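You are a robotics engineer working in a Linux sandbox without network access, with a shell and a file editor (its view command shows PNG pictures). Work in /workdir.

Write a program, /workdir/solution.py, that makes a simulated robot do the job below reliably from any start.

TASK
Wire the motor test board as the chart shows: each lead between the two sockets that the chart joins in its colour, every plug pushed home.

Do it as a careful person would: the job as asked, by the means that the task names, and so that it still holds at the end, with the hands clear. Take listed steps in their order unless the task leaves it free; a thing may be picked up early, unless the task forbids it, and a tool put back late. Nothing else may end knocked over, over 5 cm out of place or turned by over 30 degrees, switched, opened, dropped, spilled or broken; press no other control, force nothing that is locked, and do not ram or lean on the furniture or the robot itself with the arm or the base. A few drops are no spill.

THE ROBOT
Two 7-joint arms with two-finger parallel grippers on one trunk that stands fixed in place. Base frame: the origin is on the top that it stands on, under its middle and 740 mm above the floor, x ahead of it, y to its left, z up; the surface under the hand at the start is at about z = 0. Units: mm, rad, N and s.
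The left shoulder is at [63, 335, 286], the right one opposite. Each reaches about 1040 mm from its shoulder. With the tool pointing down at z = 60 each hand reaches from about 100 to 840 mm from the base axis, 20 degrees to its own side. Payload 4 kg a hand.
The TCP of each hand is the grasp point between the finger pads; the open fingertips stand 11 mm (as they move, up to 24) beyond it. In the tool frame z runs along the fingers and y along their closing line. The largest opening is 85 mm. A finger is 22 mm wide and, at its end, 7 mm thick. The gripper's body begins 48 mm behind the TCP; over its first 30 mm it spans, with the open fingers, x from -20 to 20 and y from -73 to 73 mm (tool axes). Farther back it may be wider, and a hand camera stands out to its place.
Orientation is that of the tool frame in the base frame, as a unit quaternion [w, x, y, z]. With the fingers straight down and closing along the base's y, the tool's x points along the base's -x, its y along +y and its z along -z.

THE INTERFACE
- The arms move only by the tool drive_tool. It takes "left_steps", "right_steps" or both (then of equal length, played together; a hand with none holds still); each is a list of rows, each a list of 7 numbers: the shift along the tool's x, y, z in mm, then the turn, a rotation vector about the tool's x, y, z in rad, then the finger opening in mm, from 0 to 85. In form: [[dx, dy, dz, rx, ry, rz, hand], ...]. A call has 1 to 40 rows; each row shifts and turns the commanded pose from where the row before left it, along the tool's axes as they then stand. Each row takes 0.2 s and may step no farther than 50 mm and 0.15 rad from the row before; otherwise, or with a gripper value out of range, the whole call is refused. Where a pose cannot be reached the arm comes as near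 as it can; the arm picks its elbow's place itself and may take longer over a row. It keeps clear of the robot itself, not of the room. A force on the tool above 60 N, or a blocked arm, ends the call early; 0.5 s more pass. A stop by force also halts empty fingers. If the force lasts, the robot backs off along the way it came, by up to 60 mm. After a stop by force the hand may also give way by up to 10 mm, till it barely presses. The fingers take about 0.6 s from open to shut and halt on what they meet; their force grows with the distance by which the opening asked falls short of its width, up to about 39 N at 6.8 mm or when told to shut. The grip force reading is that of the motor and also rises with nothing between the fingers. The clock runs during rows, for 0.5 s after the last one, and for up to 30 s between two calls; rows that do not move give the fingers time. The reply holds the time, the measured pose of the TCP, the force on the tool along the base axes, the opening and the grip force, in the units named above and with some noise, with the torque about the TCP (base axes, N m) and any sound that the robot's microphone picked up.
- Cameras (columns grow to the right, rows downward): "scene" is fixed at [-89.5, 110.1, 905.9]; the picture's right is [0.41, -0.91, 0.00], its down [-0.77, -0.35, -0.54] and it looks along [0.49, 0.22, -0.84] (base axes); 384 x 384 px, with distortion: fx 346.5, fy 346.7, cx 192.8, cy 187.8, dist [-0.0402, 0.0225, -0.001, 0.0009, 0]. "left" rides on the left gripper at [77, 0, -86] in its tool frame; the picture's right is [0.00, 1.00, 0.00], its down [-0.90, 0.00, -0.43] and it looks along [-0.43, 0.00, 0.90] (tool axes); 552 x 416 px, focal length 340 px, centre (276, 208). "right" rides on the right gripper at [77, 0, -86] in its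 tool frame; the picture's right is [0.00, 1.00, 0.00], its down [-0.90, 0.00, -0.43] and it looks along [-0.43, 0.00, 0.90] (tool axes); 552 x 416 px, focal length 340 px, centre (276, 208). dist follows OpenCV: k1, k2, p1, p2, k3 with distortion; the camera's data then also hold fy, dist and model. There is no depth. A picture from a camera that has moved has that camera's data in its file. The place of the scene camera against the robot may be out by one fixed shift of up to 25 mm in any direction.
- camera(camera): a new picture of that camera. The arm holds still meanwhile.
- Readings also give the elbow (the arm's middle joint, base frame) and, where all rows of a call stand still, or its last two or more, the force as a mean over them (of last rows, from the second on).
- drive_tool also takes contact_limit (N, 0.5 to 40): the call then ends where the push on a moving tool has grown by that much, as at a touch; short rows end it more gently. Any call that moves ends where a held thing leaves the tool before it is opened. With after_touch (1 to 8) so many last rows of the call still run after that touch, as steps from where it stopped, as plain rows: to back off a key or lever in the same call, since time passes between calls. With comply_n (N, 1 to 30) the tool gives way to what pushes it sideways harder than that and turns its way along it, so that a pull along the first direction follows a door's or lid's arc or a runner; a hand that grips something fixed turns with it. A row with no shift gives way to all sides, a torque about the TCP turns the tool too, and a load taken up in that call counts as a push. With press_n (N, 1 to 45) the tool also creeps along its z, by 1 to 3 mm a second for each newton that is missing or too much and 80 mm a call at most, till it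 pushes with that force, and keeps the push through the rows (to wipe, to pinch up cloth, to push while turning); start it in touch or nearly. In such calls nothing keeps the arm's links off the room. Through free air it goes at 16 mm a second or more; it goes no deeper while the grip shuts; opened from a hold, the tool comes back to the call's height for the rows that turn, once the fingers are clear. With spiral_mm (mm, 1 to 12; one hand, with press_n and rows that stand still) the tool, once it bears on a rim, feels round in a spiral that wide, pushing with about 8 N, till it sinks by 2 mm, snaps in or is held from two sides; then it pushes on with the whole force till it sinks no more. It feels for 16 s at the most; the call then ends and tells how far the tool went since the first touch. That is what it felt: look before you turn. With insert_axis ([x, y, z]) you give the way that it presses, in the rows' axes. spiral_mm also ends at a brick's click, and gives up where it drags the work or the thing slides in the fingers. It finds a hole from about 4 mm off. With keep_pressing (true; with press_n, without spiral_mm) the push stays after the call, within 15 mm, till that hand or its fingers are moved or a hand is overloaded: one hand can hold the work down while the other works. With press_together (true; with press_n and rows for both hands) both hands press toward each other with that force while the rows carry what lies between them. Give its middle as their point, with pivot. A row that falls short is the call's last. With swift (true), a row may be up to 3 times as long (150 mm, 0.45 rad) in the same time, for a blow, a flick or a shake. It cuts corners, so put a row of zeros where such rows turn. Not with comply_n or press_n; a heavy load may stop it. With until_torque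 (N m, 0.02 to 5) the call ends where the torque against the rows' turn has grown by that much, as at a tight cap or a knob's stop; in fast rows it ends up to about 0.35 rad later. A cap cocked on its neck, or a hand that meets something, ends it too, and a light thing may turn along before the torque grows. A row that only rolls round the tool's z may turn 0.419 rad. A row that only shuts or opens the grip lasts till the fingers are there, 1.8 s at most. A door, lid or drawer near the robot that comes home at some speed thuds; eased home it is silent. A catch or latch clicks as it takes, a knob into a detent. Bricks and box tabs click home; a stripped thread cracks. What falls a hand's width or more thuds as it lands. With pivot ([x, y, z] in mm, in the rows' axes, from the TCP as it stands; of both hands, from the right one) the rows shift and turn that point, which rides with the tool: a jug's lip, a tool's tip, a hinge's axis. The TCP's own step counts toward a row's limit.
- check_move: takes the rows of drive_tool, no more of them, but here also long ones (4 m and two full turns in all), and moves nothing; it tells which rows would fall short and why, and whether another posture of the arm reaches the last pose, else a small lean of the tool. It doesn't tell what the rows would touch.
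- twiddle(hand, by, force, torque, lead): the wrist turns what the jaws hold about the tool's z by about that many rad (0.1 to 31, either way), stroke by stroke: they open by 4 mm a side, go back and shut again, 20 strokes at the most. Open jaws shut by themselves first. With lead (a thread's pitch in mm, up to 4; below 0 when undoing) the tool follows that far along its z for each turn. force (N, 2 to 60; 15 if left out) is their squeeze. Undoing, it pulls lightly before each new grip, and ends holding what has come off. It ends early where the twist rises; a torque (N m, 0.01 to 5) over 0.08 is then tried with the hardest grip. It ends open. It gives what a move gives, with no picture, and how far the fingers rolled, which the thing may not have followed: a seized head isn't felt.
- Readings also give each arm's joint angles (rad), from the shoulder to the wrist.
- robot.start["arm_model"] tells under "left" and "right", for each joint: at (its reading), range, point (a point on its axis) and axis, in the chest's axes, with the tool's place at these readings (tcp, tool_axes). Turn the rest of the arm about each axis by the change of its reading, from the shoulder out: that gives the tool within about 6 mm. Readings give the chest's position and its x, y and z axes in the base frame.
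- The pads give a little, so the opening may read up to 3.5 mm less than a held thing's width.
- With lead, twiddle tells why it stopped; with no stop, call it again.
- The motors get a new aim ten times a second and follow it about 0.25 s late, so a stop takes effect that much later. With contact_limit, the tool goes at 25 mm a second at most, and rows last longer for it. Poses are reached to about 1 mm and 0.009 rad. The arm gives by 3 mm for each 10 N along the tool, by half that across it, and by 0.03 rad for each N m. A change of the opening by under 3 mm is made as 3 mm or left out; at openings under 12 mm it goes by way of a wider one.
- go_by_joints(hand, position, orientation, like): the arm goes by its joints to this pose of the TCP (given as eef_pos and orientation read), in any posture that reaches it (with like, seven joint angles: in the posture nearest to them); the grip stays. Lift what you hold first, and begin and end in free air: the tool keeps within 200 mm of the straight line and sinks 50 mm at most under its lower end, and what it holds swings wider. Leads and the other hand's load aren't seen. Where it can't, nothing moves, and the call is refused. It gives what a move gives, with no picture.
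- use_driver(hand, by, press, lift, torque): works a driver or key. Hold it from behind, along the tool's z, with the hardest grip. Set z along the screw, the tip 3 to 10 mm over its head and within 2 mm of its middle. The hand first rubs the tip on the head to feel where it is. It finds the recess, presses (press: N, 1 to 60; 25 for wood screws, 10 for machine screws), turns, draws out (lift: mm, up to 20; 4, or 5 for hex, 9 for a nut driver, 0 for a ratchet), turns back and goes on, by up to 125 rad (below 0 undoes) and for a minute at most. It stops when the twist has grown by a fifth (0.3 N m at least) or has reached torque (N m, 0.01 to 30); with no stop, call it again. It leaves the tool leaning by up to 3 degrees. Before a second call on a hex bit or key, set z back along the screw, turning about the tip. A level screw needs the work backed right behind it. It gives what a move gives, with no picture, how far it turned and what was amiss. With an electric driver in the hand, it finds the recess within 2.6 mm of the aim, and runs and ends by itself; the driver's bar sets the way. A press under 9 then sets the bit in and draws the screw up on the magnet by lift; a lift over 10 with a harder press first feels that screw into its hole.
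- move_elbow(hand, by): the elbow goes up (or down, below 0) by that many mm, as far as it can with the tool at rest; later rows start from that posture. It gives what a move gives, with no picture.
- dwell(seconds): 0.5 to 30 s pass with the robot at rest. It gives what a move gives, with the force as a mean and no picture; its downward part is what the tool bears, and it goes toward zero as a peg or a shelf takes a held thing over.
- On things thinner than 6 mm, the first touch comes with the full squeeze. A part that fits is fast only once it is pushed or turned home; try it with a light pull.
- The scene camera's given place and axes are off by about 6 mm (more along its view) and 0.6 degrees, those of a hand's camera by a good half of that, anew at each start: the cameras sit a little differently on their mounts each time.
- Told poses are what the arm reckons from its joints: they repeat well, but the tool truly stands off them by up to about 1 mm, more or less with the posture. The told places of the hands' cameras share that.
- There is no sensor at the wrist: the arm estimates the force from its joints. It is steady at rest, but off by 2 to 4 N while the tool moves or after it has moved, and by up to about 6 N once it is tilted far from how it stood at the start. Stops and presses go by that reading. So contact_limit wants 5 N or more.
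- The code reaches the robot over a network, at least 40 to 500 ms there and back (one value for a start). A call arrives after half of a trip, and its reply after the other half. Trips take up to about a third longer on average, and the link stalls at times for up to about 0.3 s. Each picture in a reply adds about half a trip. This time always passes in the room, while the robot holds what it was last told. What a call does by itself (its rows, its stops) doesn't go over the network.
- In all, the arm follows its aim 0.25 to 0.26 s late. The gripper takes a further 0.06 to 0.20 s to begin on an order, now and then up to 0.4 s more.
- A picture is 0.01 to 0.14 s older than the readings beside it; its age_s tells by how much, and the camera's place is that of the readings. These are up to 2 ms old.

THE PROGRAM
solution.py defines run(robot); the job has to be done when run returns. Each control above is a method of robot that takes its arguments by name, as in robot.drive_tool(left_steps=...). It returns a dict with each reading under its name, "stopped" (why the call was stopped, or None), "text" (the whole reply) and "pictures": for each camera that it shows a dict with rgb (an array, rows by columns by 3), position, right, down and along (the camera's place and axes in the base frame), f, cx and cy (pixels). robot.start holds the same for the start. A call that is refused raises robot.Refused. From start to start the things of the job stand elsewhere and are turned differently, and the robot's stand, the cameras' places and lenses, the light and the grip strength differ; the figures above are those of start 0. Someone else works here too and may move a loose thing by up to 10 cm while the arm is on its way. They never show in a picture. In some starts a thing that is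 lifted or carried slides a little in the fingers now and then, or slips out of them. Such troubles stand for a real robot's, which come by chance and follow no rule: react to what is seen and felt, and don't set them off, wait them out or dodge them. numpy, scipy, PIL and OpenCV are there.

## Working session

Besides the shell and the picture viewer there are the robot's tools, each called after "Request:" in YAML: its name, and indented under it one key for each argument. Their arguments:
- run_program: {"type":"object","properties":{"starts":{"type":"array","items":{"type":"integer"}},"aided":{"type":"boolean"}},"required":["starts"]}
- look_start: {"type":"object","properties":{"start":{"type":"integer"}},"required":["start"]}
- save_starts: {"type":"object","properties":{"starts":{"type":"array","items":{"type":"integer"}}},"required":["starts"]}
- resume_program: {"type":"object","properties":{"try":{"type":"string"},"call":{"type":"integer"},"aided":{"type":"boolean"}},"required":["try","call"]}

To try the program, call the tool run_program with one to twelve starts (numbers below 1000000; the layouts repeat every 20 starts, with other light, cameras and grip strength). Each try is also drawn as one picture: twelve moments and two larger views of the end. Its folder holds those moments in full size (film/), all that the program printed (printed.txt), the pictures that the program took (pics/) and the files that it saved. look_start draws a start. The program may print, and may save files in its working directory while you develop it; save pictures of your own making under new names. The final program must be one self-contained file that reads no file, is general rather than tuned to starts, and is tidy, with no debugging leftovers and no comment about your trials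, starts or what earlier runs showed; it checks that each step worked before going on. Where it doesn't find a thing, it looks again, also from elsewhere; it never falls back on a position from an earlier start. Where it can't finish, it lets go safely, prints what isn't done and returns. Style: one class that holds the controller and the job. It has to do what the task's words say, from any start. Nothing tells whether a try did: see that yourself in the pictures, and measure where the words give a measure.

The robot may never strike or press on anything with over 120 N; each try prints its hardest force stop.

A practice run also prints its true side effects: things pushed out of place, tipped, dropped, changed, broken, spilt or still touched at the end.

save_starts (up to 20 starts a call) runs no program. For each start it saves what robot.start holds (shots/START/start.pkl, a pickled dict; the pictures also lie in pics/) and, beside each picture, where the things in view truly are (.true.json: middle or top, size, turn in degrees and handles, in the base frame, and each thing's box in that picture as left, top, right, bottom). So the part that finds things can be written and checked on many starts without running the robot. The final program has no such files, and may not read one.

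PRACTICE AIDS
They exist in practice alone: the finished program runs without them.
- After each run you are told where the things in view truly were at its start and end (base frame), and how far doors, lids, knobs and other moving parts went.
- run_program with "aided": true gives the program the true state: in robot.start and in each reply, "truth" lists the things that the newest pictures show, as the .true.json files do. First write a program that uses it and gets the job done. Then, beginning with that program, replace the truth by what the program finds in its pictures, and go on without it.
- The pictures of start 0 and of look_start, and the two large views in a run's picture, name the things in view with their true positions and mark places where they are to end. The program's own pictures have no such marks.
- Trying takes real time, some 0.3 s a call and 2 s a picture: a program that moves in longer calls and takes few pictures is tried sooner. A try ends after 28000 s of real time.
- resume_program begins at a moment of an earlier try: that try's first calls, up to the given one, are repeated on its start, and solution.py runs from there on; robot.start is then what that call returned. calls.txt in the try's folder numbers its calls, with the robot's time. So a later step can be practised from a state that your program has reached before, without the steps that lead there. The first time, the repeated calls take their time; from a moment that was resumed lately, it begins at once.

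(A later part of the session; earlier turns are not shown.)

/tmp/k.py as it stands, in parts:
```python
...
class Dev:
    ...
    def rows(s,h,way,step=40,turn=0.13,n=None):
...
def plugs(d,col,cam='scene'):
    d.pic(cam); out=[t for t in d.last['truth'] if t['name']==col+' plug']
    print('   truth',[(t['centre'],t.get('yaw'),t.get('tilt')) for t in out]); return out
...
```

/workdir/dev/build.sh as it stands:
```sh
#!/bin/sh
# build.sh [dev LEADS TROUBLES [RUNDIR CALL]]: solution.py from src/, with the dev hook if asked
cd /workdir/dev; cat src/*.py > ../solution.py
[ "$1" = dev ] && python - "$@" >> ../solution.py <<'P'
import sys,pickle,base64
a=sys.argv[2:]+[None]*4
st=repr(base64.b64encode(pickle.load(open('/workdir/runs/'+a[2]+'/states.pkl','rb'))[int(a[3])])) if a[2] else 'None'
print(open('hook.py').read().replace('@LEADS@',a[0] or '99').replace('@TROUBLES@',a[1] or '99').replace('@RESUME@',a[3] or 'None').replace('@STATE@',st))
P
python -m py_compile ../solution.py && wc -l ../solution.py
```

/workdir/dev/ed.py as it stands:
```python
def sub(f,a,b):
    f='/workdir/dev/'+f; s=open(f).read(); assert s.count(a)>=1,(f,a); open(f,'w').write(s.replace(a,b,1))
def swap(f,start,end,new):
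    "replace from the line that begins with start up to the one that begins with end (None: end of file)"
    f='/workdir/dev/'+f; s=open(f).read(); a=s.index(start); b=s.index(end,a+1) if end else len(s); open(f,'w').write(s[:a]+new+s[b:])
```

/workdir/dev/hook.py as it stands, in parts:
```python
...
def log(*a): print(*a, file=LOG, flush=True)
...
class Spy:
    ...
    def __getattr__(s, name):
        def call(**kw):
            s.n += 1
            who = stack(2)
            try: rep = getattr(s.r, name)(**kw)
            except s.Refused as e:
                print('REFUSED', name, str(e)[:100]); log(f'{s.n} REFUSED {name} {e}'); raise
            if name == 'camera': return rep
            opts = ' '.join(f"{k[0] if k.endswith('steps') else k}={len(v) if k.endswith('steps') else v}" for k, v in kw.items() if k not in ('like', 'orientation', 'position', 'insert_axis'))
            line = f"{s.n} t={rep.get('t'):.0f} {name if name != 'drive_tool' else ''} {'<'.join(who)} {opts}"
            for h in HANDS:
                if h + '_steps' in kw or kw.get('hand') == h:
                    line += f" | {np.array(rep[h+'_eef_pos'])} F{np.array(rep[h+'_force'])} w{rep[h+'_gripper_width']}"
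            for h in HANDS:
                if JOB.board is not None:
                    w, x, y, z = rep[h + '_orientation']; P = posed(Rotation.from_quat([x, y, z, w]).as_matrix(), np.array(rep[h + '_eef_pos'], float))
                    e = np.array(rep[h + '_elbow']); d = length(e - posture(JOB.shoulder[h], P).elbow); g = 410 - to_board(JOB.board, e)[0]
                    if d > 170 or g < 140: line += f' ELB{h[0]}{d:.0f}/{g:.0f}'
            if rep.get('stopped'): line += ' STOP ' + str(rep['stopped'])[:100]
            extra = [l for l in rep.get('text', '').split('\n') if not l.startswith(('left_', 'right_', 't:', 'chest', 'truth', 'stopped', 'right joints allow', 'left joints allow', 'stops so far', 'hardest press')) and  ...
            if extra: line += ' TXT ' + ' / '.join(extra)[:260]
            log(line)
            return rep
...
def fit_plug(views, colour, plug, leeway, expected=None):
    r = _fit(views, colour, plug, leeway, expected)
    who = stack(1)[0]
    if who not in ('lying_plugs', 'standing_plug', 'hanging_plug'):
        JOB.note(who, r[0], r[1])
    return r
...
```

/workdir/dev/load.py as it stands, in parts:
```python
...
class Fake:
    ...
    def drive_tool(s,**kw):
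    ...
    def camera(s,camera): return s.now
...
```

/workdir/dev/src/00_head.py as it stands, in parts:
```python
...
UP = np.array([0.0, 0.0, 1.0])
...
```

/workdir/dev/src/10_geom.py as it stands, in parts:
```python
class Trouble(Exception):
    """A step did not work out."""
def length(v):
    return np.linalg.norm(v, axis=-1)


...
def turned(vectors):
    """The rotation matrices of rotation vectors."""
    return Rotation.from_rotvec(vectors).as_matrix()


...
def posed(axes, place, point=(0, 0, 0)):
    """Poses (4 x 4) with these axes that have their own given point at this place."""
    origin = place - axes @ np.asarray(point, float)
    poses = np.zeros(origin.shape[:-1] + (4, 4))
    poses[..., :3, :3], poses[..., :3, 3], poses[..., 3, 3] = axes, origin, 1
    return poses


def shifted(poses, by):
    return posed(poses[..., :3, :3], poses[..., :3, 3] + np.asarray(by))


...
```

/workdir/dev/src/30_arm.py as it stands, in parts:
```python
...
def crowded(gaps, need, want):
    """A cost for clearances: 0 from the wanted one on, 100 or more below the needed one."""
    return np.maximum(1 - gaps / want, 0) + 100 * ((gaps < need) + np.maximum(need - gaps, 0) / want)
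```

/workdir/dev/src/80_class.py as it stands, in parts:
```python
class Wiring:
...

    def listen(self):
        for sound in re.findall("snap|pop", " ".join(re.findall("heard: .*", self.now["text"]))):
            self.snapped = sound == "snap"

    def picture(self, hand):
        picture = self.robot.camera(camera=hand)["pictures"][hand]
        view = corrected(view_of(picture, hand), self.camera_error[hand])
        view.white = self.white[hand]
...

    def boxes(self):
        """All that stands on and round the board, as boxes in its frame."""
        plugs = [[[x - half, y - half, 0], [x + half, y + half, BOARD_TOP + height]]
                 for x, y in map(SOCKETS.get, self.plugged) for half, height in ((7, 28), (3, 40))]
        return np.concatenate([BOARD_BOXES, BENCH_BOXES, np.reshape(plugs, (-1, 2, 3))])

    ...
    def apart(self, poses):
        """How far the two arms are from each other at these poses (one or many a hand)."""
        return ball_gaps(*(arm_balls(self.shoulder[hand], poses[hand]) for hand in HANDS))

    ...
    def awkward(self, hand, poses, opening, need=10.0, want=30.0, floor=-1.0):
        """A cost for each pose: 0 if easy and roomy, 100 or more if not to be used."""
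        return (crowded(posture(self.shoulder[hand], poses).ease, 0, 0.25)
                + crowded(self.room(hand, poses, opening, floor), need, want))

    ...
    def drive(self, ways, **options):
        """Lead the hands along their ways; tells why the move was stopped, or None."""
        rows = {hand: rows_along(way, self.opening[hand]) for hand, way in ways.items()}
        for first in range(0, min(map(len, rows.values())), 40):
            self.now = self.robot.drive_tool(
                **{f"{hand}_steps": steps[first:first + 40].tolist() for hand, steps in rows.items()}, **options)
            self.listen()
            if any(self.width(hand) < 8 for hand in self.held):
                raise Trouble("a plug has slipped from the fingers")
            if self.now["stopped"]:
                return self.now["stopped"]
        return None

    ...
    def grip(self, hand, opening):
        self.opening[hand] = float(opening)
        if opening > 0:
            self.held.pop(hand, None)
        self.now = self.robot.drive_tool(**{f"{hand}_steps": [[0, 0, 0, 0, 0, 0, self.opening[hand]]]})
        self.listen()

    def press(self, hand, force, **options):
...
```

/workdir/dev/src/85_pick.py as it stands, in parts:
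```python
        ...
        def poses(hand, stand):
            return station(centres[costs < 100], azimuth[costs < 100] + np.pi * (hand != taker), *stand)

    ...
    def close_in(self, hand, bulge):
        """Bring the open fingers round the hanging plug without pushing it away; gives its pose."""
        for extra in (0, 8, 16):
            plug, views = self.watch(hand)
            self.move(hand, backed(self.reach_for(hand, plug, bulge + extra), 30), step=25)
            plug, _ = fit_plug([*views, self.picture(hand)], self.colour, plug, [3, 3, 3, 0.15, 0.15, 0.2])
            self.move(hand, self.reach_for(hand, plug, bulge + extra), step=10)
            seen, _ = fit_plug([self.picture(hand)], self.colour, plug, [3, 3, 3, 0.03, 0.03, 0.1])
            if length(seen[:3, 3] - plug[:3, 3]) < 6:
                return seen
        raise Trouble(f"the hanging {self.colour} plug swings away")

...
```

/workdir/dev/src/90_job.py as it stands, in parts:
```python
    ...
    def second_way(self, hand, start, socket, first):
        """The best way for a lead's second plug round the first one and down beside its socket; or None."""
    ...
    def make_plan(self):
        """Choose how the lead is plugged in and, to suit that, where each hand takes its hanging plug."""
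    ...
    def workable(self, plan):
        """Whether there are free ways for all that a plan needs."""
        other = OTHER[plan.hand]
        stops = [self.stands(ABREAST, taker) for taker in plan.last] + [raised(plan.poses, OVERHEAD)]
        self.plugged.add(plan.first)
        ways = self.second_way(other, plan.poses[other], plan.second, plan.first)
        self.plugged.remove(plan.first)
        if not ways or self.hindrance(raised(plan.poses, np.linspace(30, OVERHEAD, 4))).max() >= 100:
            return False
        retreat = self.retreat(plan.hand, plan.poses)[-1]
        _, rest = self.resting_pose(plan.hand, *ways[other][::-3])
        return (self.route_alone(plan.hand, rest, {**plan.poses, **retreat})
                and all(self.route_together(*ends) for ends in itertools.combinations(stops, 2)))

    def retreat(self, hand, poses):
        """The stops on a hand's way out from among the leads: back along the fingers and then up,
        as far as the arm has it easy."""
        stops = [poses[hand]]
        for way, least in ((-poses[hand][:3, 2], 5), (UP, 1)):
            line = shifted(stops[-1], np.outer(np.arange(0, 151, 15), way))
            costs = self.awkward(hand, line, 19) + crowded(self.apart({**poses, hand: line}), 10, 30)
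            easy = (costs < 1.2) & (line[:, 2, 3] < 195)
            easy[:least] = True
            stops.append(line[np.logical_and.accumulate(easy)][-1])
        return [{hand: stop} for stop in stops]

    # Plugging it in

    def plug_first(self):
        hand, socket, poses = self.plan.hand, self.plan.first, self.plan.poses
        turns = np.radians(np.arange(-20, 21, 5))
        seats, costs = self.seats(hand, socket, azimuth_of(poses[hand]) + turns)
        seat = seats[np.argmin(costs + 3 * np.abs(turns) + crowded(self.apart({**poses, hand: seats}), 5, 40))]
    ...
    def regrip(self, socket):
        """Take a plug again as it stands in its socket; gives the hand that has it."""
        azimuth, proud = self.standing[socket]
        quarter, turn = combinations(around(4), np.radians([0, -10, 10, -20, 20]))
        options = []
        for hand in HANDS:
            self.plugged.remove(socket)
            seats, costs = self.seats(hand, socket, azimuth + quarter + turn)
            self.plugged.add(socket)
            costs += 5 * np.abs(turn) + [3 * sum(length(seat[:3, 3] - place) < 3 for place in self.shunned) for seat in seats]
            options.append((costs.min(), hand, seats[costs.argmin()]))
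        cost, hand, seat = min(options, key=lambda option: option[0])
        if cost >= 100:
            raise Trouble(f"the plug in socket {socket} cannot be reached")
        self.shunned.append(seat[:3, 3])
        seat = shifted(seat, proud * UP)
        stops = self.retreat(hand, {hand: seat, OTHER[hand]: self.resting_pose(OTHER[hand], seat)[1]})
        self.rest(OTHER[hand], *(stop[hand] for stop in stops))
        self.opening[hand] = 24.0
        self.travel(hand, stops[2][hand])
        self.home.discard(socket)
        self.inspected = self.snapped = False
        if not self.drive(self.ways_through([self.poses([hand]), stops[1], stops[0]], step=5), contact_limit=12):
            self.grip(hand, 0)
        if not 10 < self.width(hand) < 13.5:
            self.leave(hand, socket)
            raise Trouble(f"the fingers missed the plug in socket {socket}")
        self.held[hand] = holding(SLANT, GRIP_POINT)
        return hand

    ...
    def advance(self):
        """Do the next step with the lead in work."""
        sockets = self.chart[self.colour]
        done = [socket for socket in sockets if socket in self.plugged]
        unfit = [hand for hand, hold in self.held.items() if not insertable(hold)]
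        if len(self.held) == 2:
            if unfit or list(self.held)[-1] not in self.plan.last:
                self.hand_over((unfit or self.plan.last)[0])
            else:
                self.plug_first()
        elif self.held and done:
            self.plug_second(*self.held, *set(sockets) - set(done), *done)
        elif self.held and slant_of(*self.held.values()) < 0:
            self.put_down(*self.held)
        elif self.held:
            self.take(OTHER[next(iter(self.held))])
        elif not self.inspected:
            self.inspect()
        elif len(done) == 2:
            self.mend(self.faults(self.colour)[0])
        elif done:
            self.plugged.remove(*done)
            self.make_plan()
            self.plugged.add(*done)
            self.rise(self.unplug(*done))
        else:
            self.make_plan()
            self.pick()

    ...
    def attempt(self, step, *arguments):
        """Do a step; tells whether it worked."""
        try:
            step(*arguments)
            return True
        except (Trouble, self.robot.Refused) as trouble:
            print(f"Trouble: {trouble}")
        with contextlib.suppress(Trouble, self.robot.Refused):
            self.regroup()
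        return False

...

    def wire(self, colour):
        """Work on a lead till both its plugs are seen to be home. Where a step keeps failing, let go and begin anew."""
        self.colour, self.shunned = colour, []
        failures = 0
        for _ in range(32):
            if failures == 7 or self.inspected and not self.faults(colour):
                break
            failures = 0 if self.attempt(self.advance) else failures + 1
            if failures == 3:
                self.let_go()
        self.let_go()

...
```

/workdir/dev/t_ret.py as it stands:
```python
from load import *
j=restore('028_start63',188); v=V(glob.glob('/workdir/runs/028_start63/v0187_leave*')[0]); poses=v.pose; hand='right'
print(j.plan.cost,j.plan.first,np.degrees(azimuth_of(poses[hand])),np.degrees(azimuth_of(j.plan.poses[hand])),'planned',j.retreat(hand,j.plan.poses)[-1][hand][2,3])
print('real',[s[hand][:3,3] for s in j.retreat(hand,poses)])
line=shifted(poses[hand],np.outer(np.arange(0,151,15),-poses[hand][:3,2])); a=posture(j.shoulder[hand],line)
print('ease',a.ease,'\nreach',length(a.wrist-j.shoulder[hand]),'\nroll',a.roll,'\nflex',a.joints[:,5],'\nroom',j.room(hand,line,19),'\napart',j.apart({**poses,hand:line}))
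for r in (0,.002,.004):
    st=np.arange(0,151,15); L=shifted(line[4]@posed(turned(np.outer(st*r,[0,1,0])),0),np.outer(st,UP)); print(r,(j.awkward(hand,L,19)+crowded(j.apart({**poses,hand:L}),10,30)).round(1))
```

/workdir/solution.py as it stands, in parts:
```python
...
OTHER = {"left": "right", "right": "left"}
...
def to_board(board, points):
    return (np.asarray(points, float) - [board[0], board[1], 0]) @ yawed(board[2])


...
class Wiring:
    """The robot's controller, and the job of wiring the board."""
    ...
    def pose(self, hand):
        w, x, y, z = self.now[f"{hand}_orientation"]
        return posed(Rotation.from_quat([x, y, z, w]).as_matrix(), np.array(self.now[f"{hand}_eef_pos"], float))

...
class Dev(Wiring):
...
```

```bash
cd /workdir/dev && export OMP_NUM_THREADS=1 && python - <<'P'
from ed import *
s=open('src/90_job.py').read()
a=s.index('    def retreat('); b=s.index('    # Plugging it in\n')
s=s[:a]+'''    def retreat(self, hand, poses):
        """The stops on a hand's way out from among the leads: back along the fingers and then up,
        as far as the arm has it easy. The hand rights itself if that takes it farther."""
        stops, steps = [poses[hand]], np.arange(0, 151, 15)
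        for way, least in ((-poses[hand][:3, 2], 5), (UP, 1)):
            ends = []
            for righting in (0, 0.002, 0.004):
                line = shifted(stops[-1] @ posed(turned(np.outer(steps, [0, righting, 0])), 0), np.outer(steps, way))
                costs = self.awkward(hand, line, 19) + crowded(self.apart({**poses, hand: line}), 10, 30)
                easy = ((costs < 1.2) | (np.diff(costs, prepend=0) < -1)) & (line[:, 2, 3] < 195)
                easy[:least] = True
                ends.append(line[np.logical_and.accumulate(easy)][-1])
                if ends[-1][2, 3] > 170:
                    break
            stops.append(max(ends, key=lambda end: end[2, 3]))
        return [{hand: stop} for stop in stops]

'''+s[b:]
open('src/90_job.py','w').write(s)

sub('src/80_class.py','''    def listen(self):
        for sound in re.findall("snap|pop", " ".join(re.findall("heard: .*", self.now["text"]))):
            self.snapped = sound == "snap"

    def picture(self, hand):
        picture = self.robot.camera(camera=hand)["pictures"][hand]
''','''    def listen(self, reply):
        """Note whether a reply tells of a plug that snaps home or pops out, and pass it on."""
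        for sound in re.findall("snap|pop", " ".join(re.findall("heard: .*", reply.get("text", "")))):
            self.snapped = sound == "snap"
        return reply

    def picture(self, hand):
        picture = self.listen(self.robot.camera(camera=hand))["pictures"][hand]
''')
sub('src/80_class.py','''            self.now = self.robot.drive_tool(
                **{f"{hand}_steps": steps[first:first + 40].tolist() for hand, steps in rows.items()}, **options)
            self.listen()
''','''            self.now = self.listen(self.robot.drive_tool(
                **{f"{hand}_steps": steps[first:first + 40].tolist() for hand, steps in rows.items()}, **options))
''')
sub('src/80_class.py','''        self.now = self.robot.drive_tool(**{f"{hand}_steps": [[0, 0, 0, 0, 0, 0, self.opening[hand]]]})
        self.listen()
''','''        self.now = self.listen(self.robot.drive_tool(**{f"{hand}_steps": [[0, 0, 0, 0, 0, 0, self.opening[hand]]]}))
''')
sub('src/85_pick.py','''        for extra in (0, 8, 16):
''','''        for extra, least in ((0, 0.2), (8, 0.15), (16, 0.1)):
''')
sub('src/85_pick.py','''            seen, _ = fit_plug([self.picture(hand)], self.colour, plug, [3, 3, 3, 0.03, 0.03, 0.1])
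            if length(seen[:3, 3] - plug[:3, 3]) < 6:
                return seen
        raise Trouble(f"the hanging {self.colour} plug swings away")''','''            seen, support = fit_plug([self.picture(hand)], self.colour, plug, [3, 3, 3, 0.03, 0.03, 0.1])
            if support > least and length(seen[:3, 3] - plug[:3, 3]) < 6:
                return seen
        raise Trouble(f"the hanging {self.colour} plug is not seen between the fingers")''')
sub('hook.py',"            if name == 'camera': return rep","""            if name == 'camera':
                if 'heard' in rep.get('text', ''): log(f"{s.n} CAMERA heard", rep['text'][:200])
                return rep""")
P
grep -n "Refused" src/*.py; python t_ret.py | head -2
```

```text
src/80_class.py:277:        except self.robot.Refused:
src/90_job.py:402:        except (Trouble, self.robot.Refused) as trouble:
src/90_job.py:404:        with contextlib.suppress(Trouble, self.robot.Refused):
11.012477647648364 HIGH 175.59458628727018 180.0 planned 188.22134554639905
real [array([307.7, -68.9,  58.5]), array([213.99, -61.93, 175.42]), array([213.99, -61.93, 190.42])]
```

```bash
cd /workdir/dev && export OMP_NUM_THREADS=1 && python - <<'P'
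from ed import *
sub('src/80_class.py','''    def boxes(self):''','''    @contextlib.contextmanager
    def supposing(self, plugged):
        """Reckon for a while as if just these sockets had their plugs."""
        before, self.plugged = self.plugged, plugged
        try:
            yield
        finally:
            self.plugged = before

    def boxes(self):''')
sub('src/90_job.py','''        self.plugged.add(plan.first)
        ways = self.second_way(other, plan.poses[other], plan.second, plan.first)
        self.plugged.remove(plan.first)
''','''        with self.supposing(self.plugged | {plan.first}):
            ways = self.second_way(other, plan.poses[other], plan.second, plan.first)
''')
sub('src/90_job.py','''            self.plugged.remove(socket)
            seats, costs = self.seats(hand, socket, azimuth + quarter + turn)
            self.plugged.add(socket)
''','''            with self.supposing(self.plugged - {socket}):
                seats, costs = self.seats(hand, socket, azimuth + quarter + turn)
''')
sub('src/90_job.py','''            self.plugged.remove(*done)
            self.make_plan()
            self.plugged.add(*done)
''','''            with self.supposing(self.plugged - set(done)):
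                self.make_plan()
''')
sub('src/90_job.py','''        """Do a step; tells whether it worked."""
        try:
            step(*arguments)
            return True
        except (Trouble, self.robot.Refused) as trouble:
            print(f"Trouble: {trouble}")
        with contextlib.suppress(Trouble, self.robot.Refused):
''','''        """Do a step; tells whether it worked. It fails too where its pictures show too little to reckon with."""
        troubles = (Trouble, self.robot.Refused, ValueError, cv2.error)
        try:
            step(*arguments)
            return True
        except troubles as trouble:
            print(f"Trouble: {trouble}")
        with contextlib.suppress(*troubles):
''')
sub('hook.py',"""            raise
    def wire(""","""            raise
        except (ValueError, cv2.error):
            log('!! TROUBLE BUG', traceback.format_exc()); raise
    def wire(""")
P
grep -H "held thing left" ../runs/0[12]*/log.txt | sed 's/.*runs.//; s/.log.txt//; s/STOP.*//; s/F\[[^]]*\]//g' | cut -c1-150
```

```text
014_start15:313 t=584  lift<pick r=19 | [408.3  92.  276.3]  w0.0 
014_start16:276 t=547  carry<plug_first l=8 r=8 | [ 269.2 -135.3  198.7]  w0.0 | [ 288.3 -250.6  282.3]  w12.0 
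014_start16:333 t=681  travel<take r=26 | [ 369.8 -264.3  290.3]  w0.0 
022_start14:247 t=452  carry<plug_first l=10 r=10 | [342.2 312.7 306.7]  w0.0 | [346.9 179.8 279.9]  w11.8 
022_start14:272 t=484  carry<plug_first l=12 r=12 | [462.1 411.1 277.8]  w11.8 | [410.2 307.5 193.2]  w0.0 
025_start40:458 t=963  carry<hand_over l=6 r=6 | [406.9 100.6 319.8]  w11.9 | [372.  -33.4 320.2]  w0.0 
025_start53:157 t=309  carry<plug_first l=13 r=13 | [271.2 -76.7 273.3]  w0.0 | [ 392.6 -118.6  305.9]  w11.9 
025_start53:414 t=794  take<attempt l=5 r=5 | [413.4 -11.7 285.2]  w0.0 | [ 411.8 -128.   360.8]  w11.9 
025_start59:141 t=280  hand_over<attempt r=3 l=3 | [449.2 128.5 333. ]  w0.0 | [336.8  63.3 304.5]  w12.0 
028_start62:124 t=242  lift<pick r=4 | [241.6 -44.   90.1]  w0.0 
028_start65:117 t=244  lift<pick l=4 | [ 532.2 -200.5   88.8]  w0.0 
028_start66:156 t=320  carry<plug_first l=8 r=8 | [359.7  66.7 303.7]  w12.0 | [264.6 -14.4 264.3]  w0.0 
```

```bash
cd /workdir/dev && export OMP_NUM_THREADS=1 && cat > inject.py <<'P'

DROPS = dict(red='hang', white='second', purple='hang', green='second', blue='hang')
def drop(s, hand):
    DROPS.pop(s.colour); log('!! DROP', s.colour, hand, to_board(s.board, s.pose(hand)[:3, 3]))
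    for w in (60, 60, 0): s.now = s.robot.drive_tool(**{hand + '_steps': [[0, 0, 0, 0, 0, 0, w]]})
    raise Trouble('a plug has slipped from the fingers')
def watch(s, hand):
    if DROPS.get(s.colour) == 'hang': drop(s, OTHER[hand])
    return Wiring.watch(s, hand)
def plug_second(s, hand, *a):
    if DROPS.get(s.colour) == 'second': drop(s, hand)
    return Wiring.plug_second(s, hand, *a)
Dev.watch, Dev.plug_second = watch, plug_second
_run = run
def run(robot):
    DROPS.update(red='hang', white='second', purple='hang', green='second', blue='hang'); _run(robot)
P
./build.sh dev 99 22; cat inject.py >> ../solution.py
```

```text
2030 ../solution.py
```

Request:
run_program:
  starts: [62,63,65,72]
  aided: true

```text
start 62: the program ran to its end; ended at 2675 s after 1301 calls; force stops 1, the hardest at 68 N; side effects: none; picture: runs/029_start62/film.png
truly, at the start (base frame, mm): blue lead middle [450.0, 289.0, 3.0]; blue plug middle [363.0, 371.0, 6.0], turned 47.0 degrees; blue plug middle [537.0, 209.0, 6.0], turned 47.0 degrees; brown lead middle [455.0, 382.0, 3.0]; brown plug middle [351.0, 440.0, 6.0], turned 61.0 degrees; brown plug middle [559.0, 325.0, 6.0], turned 61.0 degrees; white lead middle [175.0, 99.0, 3.0]; white plug middle [129.0, 208.0, 6.0], turned 18.0 degrees; white plug middle [235.0, -3.0, 6.0], turned 32.0 degrees; yellow lead middle [557.0, 240.0, 3.0]; yellow plug middle [464.0, 314.0, 6.0], turned 52.0 degrees; yellow plug middle [651.0, 168.0, 6.0], turned 52.0 degrees; red lead middle [159.0, 38.0, 3.0]; red plug middle [78.0, 125.0, 6.0], turned 41.0 degrees; red plug middle [244.0, -46.0, 6.0], turned 46.0 degrees; green lead middle [577.0, 352.0, 3.0]
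truly, at the end (base frame, mm): blue lead middle [395.0, 213.0, 95.0]; blue plug middle [440.0, 196.0, 41.0], turned -149.0 degrees; blue plug middle [394.0, 249.0, 41.0], turned 79.0 degrees; brown lead middle [331.0, 294.0, 70.0]; brown plug middle [355.0, 289.0, 41.0], turned -138.0 degrees; brown plug middle [318.0, 251.0, 41.0], turned 155.0 degrees; white lead middle [357.0, 181.0, 98.0]; white plug middle [307.0, 163.0, 41.0], turned 110.0 degrees; white plug middle [412.0, 168.0, 41.0], turned 109.0 degrees; yellow lead middle [359.0, 143.0, 67.0]; yellow plug middle [383.0, 140.0, 41.0], turned -20.0 degrees; yellow plug middle [332.0, 187.0, 41.0], turned 70.0 degrees; red lead middle [379.0, 158.0, 88.0]; red plug middle [355.0, 112.0, 41.0], turned 100.0 degrees; red plug middle [356.0, 212.0, 41.0], turned -139.0 degrees; green lead middle [292.0, 104.0, 77.0]
Trouble: a plug has slipped from the fingers
Trouble: a plug has slipped from the fingers
Trouble: a plug has slipped from the fingers
Trouble: a plug has slipped from the fingers
Trouble: a plug has slipped from the fingers
Trouble: a move was stopped: stopped in row 5 (left hand): the force on the tool passed its limit at 68 N (the readings are from after the stop); the commanded pose is now the measured one
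Trouble: no room for the right hand
Trouble: a plug has slipped from the fingers
Trouble: the fingers missed the blue plug
Trouble: the fingers missed the blue plug
Trouble: the fingers missed the blue plug
Trouble: the fingers missed the plug in socket RUN
Trouble: the hanging purple plug is not seen between the fingers
Trouble: the hanging purple plug is not seen between the fingers
Trouble: the hanging purple plug is not seen between the fingers
Trouble: no free way for the left hand
Trouble: no free way for the left hand
Trouble: no free way for the left hand
end t 2675.1 wall 3410 calls 1301 plugged 14

start 63: the program ran to its end; ended at 2736 s after 1170 calls; force stops 0; side effects: none; picture: runs/029_start63/film.png
truly, at the start (base frame, mm): blue lead middle [364.0, 127.0, 3.0]; blue plug middle [245.0, 132.0, 6.0], turned 88.0 degrees; blue plug middle [483.0, 123.0, 6.0], turned 88.0 degrees; brown lead middle [328.0, 202.0, 3.0]; brown plug middle [209.0, 203.0, 6.0], turned 90.0 degrees; brown plug middle [447.0, 203.0, 6.0], turned 90.0 degrees; white lead middle [374.0, -197.0, 3.0]; white plug middle [265.0, -244.0, 6.0], turned 113.0 degrees; white plug middle [482.0, -148.0, 6.0], turned 117.0 degrees; yellow lead middle [400.0, 184.0, 3.0]; yellow plug middle [281.0, 173.0, 6.0], turned 96.0 degrees; yellow plug middle [518.0, 197.0, 6.0], turned 96.0 degrees; red lead middle [250.0, -228.0, 7.0]; red plug middle [133.0, -221.0, 6.0], turned 95.0 degrees; red plug middle [360.0, -270.0, 7.0], turned 59.0 degrees; green lead middle [406.0, 260.0, 3.0]
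truly, at the end (base frame, mm): blue lead middle [283.0, 35.0, 103.0]; blue plug middle [322.0, 51.0, 43.0], turned -37.0 degrees; blue plug middle [252.0, 55.0, 42.0], turned -130.0 degrees; brown lead middle [198.0, 21.0, 107.0]; brown plug middle [197.0, 55.0, 41.0], turned 1.0 degrees; brown plug middle [197.0, 2.0, 41.0], turned 130.0 degrees; white lead middle [271.0, -23.0, 97.0]; white plug middle [252.0, -68.0, 41.0], turned -150.0 degrees; yellow lead middle [320.0, 23.0, 46.0]; yellow plug middle [266.0, 45.0, 36.0], turned 110.0 degrees; yellow plug middle [351.0, 15.0, 36.0], turned -93.0 degrees; red lead middle [271.0, -43.0, 89.0]; red plug middle [322.0, -70.0, 41.0], turned 2.0 degrees; red plug middle [252.0, 2.0, 41.0], turned -119.0 degrees; green lead middle [272.0, -140.0, 102.0]; green plug middle [322.0, -150.0, 41.0], turned -149.0 degrees
Trouble: a plug has slipped from the fingers
Trouble: a plug has slipped from the fingers
Trouble: the fingers missed the plug in socket 1
Trouble: the fingers missed the plug in socket 1
Trouble: a plug has slipped from the fingers
Trouble: a plug has slipped from the fingers
Trouble: a plug has slipped from the fingers
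Trouble: a hand fell short of its pose
Trouble: a hand fell short of its pose
Trouble: a hand fell short of its pose
Trouble: no way to bring the yellow lead to its sockets
Trouble: no way to bring the yellow lead to its sockets
Trouble: no way to bring the yellow lead to its sockets
Trouble: no way to bring the yellow lead to its sockets
Trouble: no way to bring the yellow lead to its sockets
Trouble: no way to bring the yellow lead to its sockets
Trouble: no way to bring the yellow lead to its sockets
REFUSED go_by_joints it found no way there; nothing moved
Trouble: the left hand cannot reach its pose
REFUSED go_by_joints it found no way there; nothing moved
Trouble: the left hand cannot reach its pose
REFUSED go_by_joints it found no way there; nothing moved
Trouble: the left hand cannot reach its pose
REFUSED go_by_joints it found no way there; nothing moved
Trouble: the left hand cannot reach its pose
Trouble: the fingers missed the purple plug
Trouble: no purple plug is seen within reach
1170 no purple plug is seen within reach
end t 2736.1 wall 3402 calls 1170 plugged 10

start 65: the program ran to its end; ended at 2200 s after 995 calls; force stops 0; side effects: none; picture: runs/029_start65/film.png
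truly, at the start (base frame, mm): blue lead middle [261.0, 157.0, 3.0]; blue plug middle [146.0, 129.0, 6.0], turned 109.0 degrees; blue plug middle [379.0, 174.0, 6.0], turned 97.0 degrees; brown lead middle [344.0, 264.0, 3.0]; brown plug middle [225.0, 260.0, 6.0], turned 92.0 degrees; brown plug middle [463.0, 269.0, 6.0], turned 92.0 degrees; white lead middle [298.0, -181.0, 3.0]; white plug middle [180.0, -170.0, 6.0], turned 84.0 degrees; white plug middle [417.0, -182.0, 6.0], turned 92.0 degrees; yellow lead middle [304.0, 209.0, 3.0]; yellow plug middle [185.0, 202.0, 6.0], turned 94.0 degrees; yellow plug middle [423.0, 218.0, 6.0], turned 94.0 degrees; red lead middle [421.0, -197.0, 3.0]; red plug middle [302.0, -194.0, 6.0], turned 89.0 degrees; red plug middle [540.0, -200.0, 6.0], turned 89.0 degrees; green lead middle [434.0, 292.0, 3.0]
truly, at the end (base frame, mm): blue lead middle [337.0, 115.0, 88.0]; blue plug middle [372.0, 100.0, 41.0], turned -111.0 degrees; blue plug middle [302.0, 105.0, 41.0], turned -129.0 degrees; brown lead middle [245.0, 90.0, 106.0]; brown plug middle [247.0, 105.0, 41.0], turned -169.0 degrees; brown plug middle [247.0, 52.0, 41.0], turned -18.0 degrees; white lead middle [332.0, 17.0, 103.0]; white plug middle [372.0, 60.0, 41.0], turned -32.0 degrees; white plug middle [302.0, -18.0, 41.0], turned 20.0 degrees; yellow lead middle [332.0, 0.0, 90.0]; yellow plug middle [372.0, 20.0, 41.0], turned 29.0 degrees; yellow plug middle [302.0, 17.0, 41.0], turned 150.0 degrees; red lead middle [343.0, 15.0, 94.0]; red plug middle [302.0, 52.0, 41.0], turned -117.0 degrees; red plug middle [372.0, -20.0, 41.0], turned -179.0 degrees; green lead middle [334.0, -104.0, 84.0]
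Trouble: a plug has slipped from the fingers
Trouble: a plug has slipped from the fingers
Trouble: a plug has slipped from the fingers
Trouble: the fingers missed the purple plug
Trouble: the fingers missed the purple plug
Trouble: the fingers missed the purple plug
Trouble: the fingers missed the purple plug
Trouble: the fingers missed the purple plug
Trouble: the fingers missed the purple plug
Trouble: the fingers missed the purple plug
Trouble: a plug has slipped from the fingers
Trouble: a plug has slipped from the fingers
end t 2199.9 wall 2606 calls 995 plugged 14

start 72: the program ran to its end; ended at 2078 s after 1025 calls; force stops 2, the hardest at 63 N; side effects: none; picture: runs/029_start72/film.png
truly, at the start (base frame, mm): blue lead middle [566.0, 396.0, 3.0]; blue plug middle [480.0, 478.0, 6.0], turned 47.0 degrees; blue plug middle [653.0, 315.0, 6.0], turned 47.0 degrees; brown lead middle [667.0, 476.0, 5.0]; brown plug middle [557.0, 519.0, 6.0], turned 69.0 degrees; brown plug middle [774.0, 424.0, 6.0], turned 58.0 degrees; white lead middle [301.0, 185.0, 3.0]; white plug middle [225.0, 277.0, 6.0], turned 37.0 degrees; white plug middle [378.0, 95.0, 6.0], turned 37.0 degrees; yellow lead middle [627.0, 308.0, 3.0]; yellow plug middle [529.0, 375.0, 6.0], turned 56.0 degrees; yellow plug middle [726.0, 242.0, 6.0], turned 56.0 degrees; red lead middle [366.0, 102.0, 6.0]; red plug middle [305.0, 205.0, 6.0], turned 29.0 degrees; red plug middle [433.0, 5.0, 6.0], turned 37.0 degrees; green lead middle [673.0, 462.0, 3.0]
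truly, at the end (base frame, mm): blue lead middle [525.0, 337.0, 93.0]; blue plug middle [546.0, 303.0, 41.0], turned -31.0 degrees; blue plug middle [500.0, 356.0, 41.0], turned 71.0 degrees; brown lead middle [442.0, 374.0, 110.0]; brown plug middle [461.0, 395.0, 41.0], turned -8.0 degrees; brown plug middle [424.0, 357.0, 41.0], turned -10.0 degrees; white lead middle [455.0, 283.0, 94.0]; white plug middle [518.0, 274.0, 42.0], turned -72.0 degrees; white plug middle [413.0, 269.0, 41.0], turned 95.0 degrees; yellow lead middle [457.0, 250.0, 79.0]; yellow plug middle [438.0, 293.0, 41.0], turned 178.0 degrees; yellow plug middle [489.0, 246.0, 41.0], turned 159.0 degrees; red lead middle [477.0, 260.0, 97.0]; red plug middle [461.0, 217.0, 41.0], turned 99.0 degrees; red plug middle [463.0, 318.0, 41.0], turned 161.0 degrees; green lead middle [374.0, 177.0, 68.0]
Trouble: a plug has slipped from the fingers
Trouble: a plug has slipped from the fingers
Trouble: a plug has slipped from the fingers
Trouble: a plug has slipped from the fingers
Trouble: a plug has slipped from the fingers
Trouble: a move was stopped: stopped in row 4 (left hand): the force on the tool passed its limit at 63 N (the readings are from after the stop); the commanded pose is now the measured one
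Trouble: a plug has slipped from the fingers
Trouble: the fingers missed the purple plug
end t 2077.9 wall 2806 calls 1025 plugged 14
```

```bash
cd /workdir/dev; for r in 62 63 65 72; do echo "## $r"; grep -n "^== \|^!!\|heard: pop\|passed its limit\|   inspect" ../runs/029_start$r/log.txt | sed "s/^[0-9]*://; s/advance //; s/plugged=\(.*\)/P\1/; s/'//g; s/held=//" | awk '/^==/{n=gsub(/,/,",",$0); printf "%s%s ", $2, (($3!=c)?"["$3"]":""); c=$3; next} /inspect/{printf "i%d ", NF-2; next} /pop/{printf "POP(%s %s) ", $1,$3; next} /passed its/{printf "FORCE(%s %s) ",$1,$3; next} {sub(/!! /,""); sub(/TROUBLE /,"!"); printf "<%s> ", substr($0,1,46)}' | sed 's/<!a plug has slipped from the fingers> //g'; echo; done
```

```text
## 62
26[yellow] 45 61 65 80 83 105 117 130 i2 138[red] 158 <DROP red right [   0.1 -145.3  422.3]> 164 i2 172 192 206 210 229 242 254 i4 262[white] 272 288 292 309 321 <DROP white left [-68.   71.8 166.5]> 325 i5 334 POP(339 unplug<attempt) 341 355 368 380 i6 393[purple] 413 <DROP purple right [111.8 -97.4 422.2]> 419 i6 429 450 464 468 483 495 508 i8 515[green] 525 541 545 568 580 <DROP green left [-41.8  28.7 165.3]> 584 i9 594 POP(600 unplug<attempt) 602 POP(603 travel<take) FORCE(!! a) 604 618 630 654 i9 673 <!no room for the right hand> 673 680 693 i9 700[blue] 719 <DROP blue left [-57.5  72.  421.6]> 724 i9 733 <!the fingers missed the blue plug> 753 <!the fingers missed the blue plug> 774 <!the fingers missed the blue plug> 794 814 838 842 859 871 888 i11 896[brown] 905 919 923 936 948 960 i13 972[purple] <!the fingers missed the plug in socket RUN> 978 i13 991 POP(996 unplug<attempt) 998 <!the hanging purple plug is not seen between t> 1042 <!the hanging purple plug is not seen between t> 1088 <!the hanging purple plug is not seen between t>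 1138 i12 1146 1166 1180 1183 1199 1202 <!no free way for the left hand> 1203 <!no free way for the left hand> 1203 <!no free way for the left hand> 1210 1231 1246 1249 1265 1277 1293 i14 
## 63
24[yellow] 46 61 64 79 93 105 i2 115[red] 125 <DROP red right [-46.9  73.4 420.9]> 131 i2 139 160 175 178 192 195 210 222 235 i4 243[white] 253 268 271 288 306 <DROP white left [-13.7  83.8 162.8]> 310 i5 318 <!the fingers missed the plug in socket 1> 326 i5 341 <!the fingers missed the plug in socket 1> 347 i5 360 POP(364 unplug<attempt) POP(366 rise<attempt) 366 POP(367 travel<take) 383 395 408 i4 425[purple] 443 <DROP purple right [119.6 -65.4 421.2]> 448 i4 456 476 494 497 514 526 539 i6 545[green] 555 570 573 586 598 <DROP green left [-27.2   5.2 183.2]> 602 i7 610 POP(614 unplug<attempt) POP(616 rise<attempt) 616 630 642 654 i7 670[blue] 690 <DROP blue right [121.2 -66.3 421.1]> 696 i7 702 722 738 741 758 770 <!a hand fell short of its pose> 775 <!a hand fell short of its pose> 780 <!a hand fell short of its pose> 787 i8 794 POP(800 unplug<attempt) 802 816 828 846 i9 860 883 i9 898 POP(903 unplug<mend) 904 916 i9 937[brown] 955 969 972 987 1001 1014 i11 1028[yellow] <!no way to bring the yellow lead to its socket> 1028 <!no way to bring the yellow lead to its socket> 1028 <!no way to bring the yellow lead to its socket> 1028 <!no way to bring the yellow lead to its socket> 1028 <!no way to bring the yellow lead to its socket> 1028 <!no way to bring the yellow lead to its socket> 1028 <!no way to bring the yellow lead to its socket> 1028[purple] POP(1033 unplug<attempt) 1035 1050 1053 <!the left hand cannot reach its pose> 1057 <!the left hand cannot reach its pose> 1060 <!the left hand cannot reach its pose> 1068 i10 1083 <!the fingers missed the purple plug> 1111 <!no purple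 plug is seen within reach> 1139 <!no purple plug is seen within reach> 
## 65
24[yellow] 43 59 63 78 90 104 i2 112[red] 121 <DROP red left [ 80.3 -12.9 422.3]> 126 i2 133 153 173 176 190 193 208 220 233 i4 240[white] 249 265 269 286 298 <DROP white left [-12.5  70.  167. ]> 302 i5 310 POP(316 unplug<attempt) 318 333 345 357 i6 372[purple] 392 <DROP purple right [ 40.4 -67.1 422.9]> 397 i6 404 <!the fingers missed the purple plug> 423 <!the fingers missed the purple plug> 443 <!the fingers missed the purple plug> 464 <!the fingers missed the purple plug> 483 <!the fingers missed the purple plug> 505 <!the fingers missed the purple plug> 526 <!the fingers missed the purple plug> 547[green] 566 584 588 603 615 <DROP green left [-23.5   6.7 183.5]> 619 i7 627 POP(632 unplug<attempt) 634 650 662 674 i8 681[blue] 701 <DROP blue right [ 40.4 -66.8 421.8]> 706 i8 713 756 781 785 802 814 826 i10 834[brown] 843 859 863 878 890 903 i12 909[purple] 930 944 947 963 975 987 i14 
## 72
24[yellow] 45 59 63 80 97 111 i2 119[red] 129 <DROP red right [   0.5 -265.2  342.3]> 135 i2 144 165 180 183 198 201 218 231 246 i4 253[white] 264 278 282 297 309 <DROP white left [-61.2  82.1 163.3]> 313 i5 320 POP(325 unplug<attempt) 327 345 362 379 i6 387[purple] 408 <DROP purple right [ 152.8 -256.4  422.5]> 413 i6 420 441 455 459 478 490 503 i8 510[green] 519 536 564 568 585 604 <DROP green right [  54.9 -145.   165.9]> 608 i9 620 POP(624 unplug<attempt) POP(626 rise<attempt) 626 FORCE(627 travel<take) FORCE(!! a) POP(628 rise<regroup) 628 642 655 667 i8 687[blue] 706 <DROP blue left [-47.1 -74.3 422.1]> 711 i8 719 739 756 760 777 789 812 i10 819[brown] 828 844 848 863 875 888 i12 896[purple] <!the fingers missed the purple plug> 916 934 950 954 971 974 991 1003 1017 i14 
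```

```bash
cd /workdir/dev; wc -l src/*.py; cat build.sh
```

```text
    90 src/00_head.py
   119 src/10_geom.py
    42 src/15_colour.py
   181 src/20_board.py
   253 src/25_plug.py
   213 src/30_arm.py
   362 src/80_class.py
   199 src/85_pick.py
   438 src/90_job.py
     4 src/99_run.py
  1901 total
#!/bin/sh
# build.sh [dev LEADS TROUBLES [RUNDIR CALL]]: solution.py from src/, with the dev hook if asked
cd /workdir/dev; cat src/*.py > ../solution.py
[ "$1" = dev ] && python - "$@" >> ../solution.py <<'P'
import sys,pickle,base64
a=sys.argv[2:]+[None]*4
st=repr(base64.b64encode(pickle.load(open('/workdir/runs/'+a[2]+'/states.pkl','rb'))[int(a[3])])) if a[2] else 'None'
print(open('hook.py').read().replace('@LEADS@',a[0] or '99').replace('@TROUBLES@',a[1] or '99').replace('@RESUME@',a[3] or 'None').replace('@STATE@',st))
P
python -m py_compile ../solution.py && wc -l ../solution.py
```

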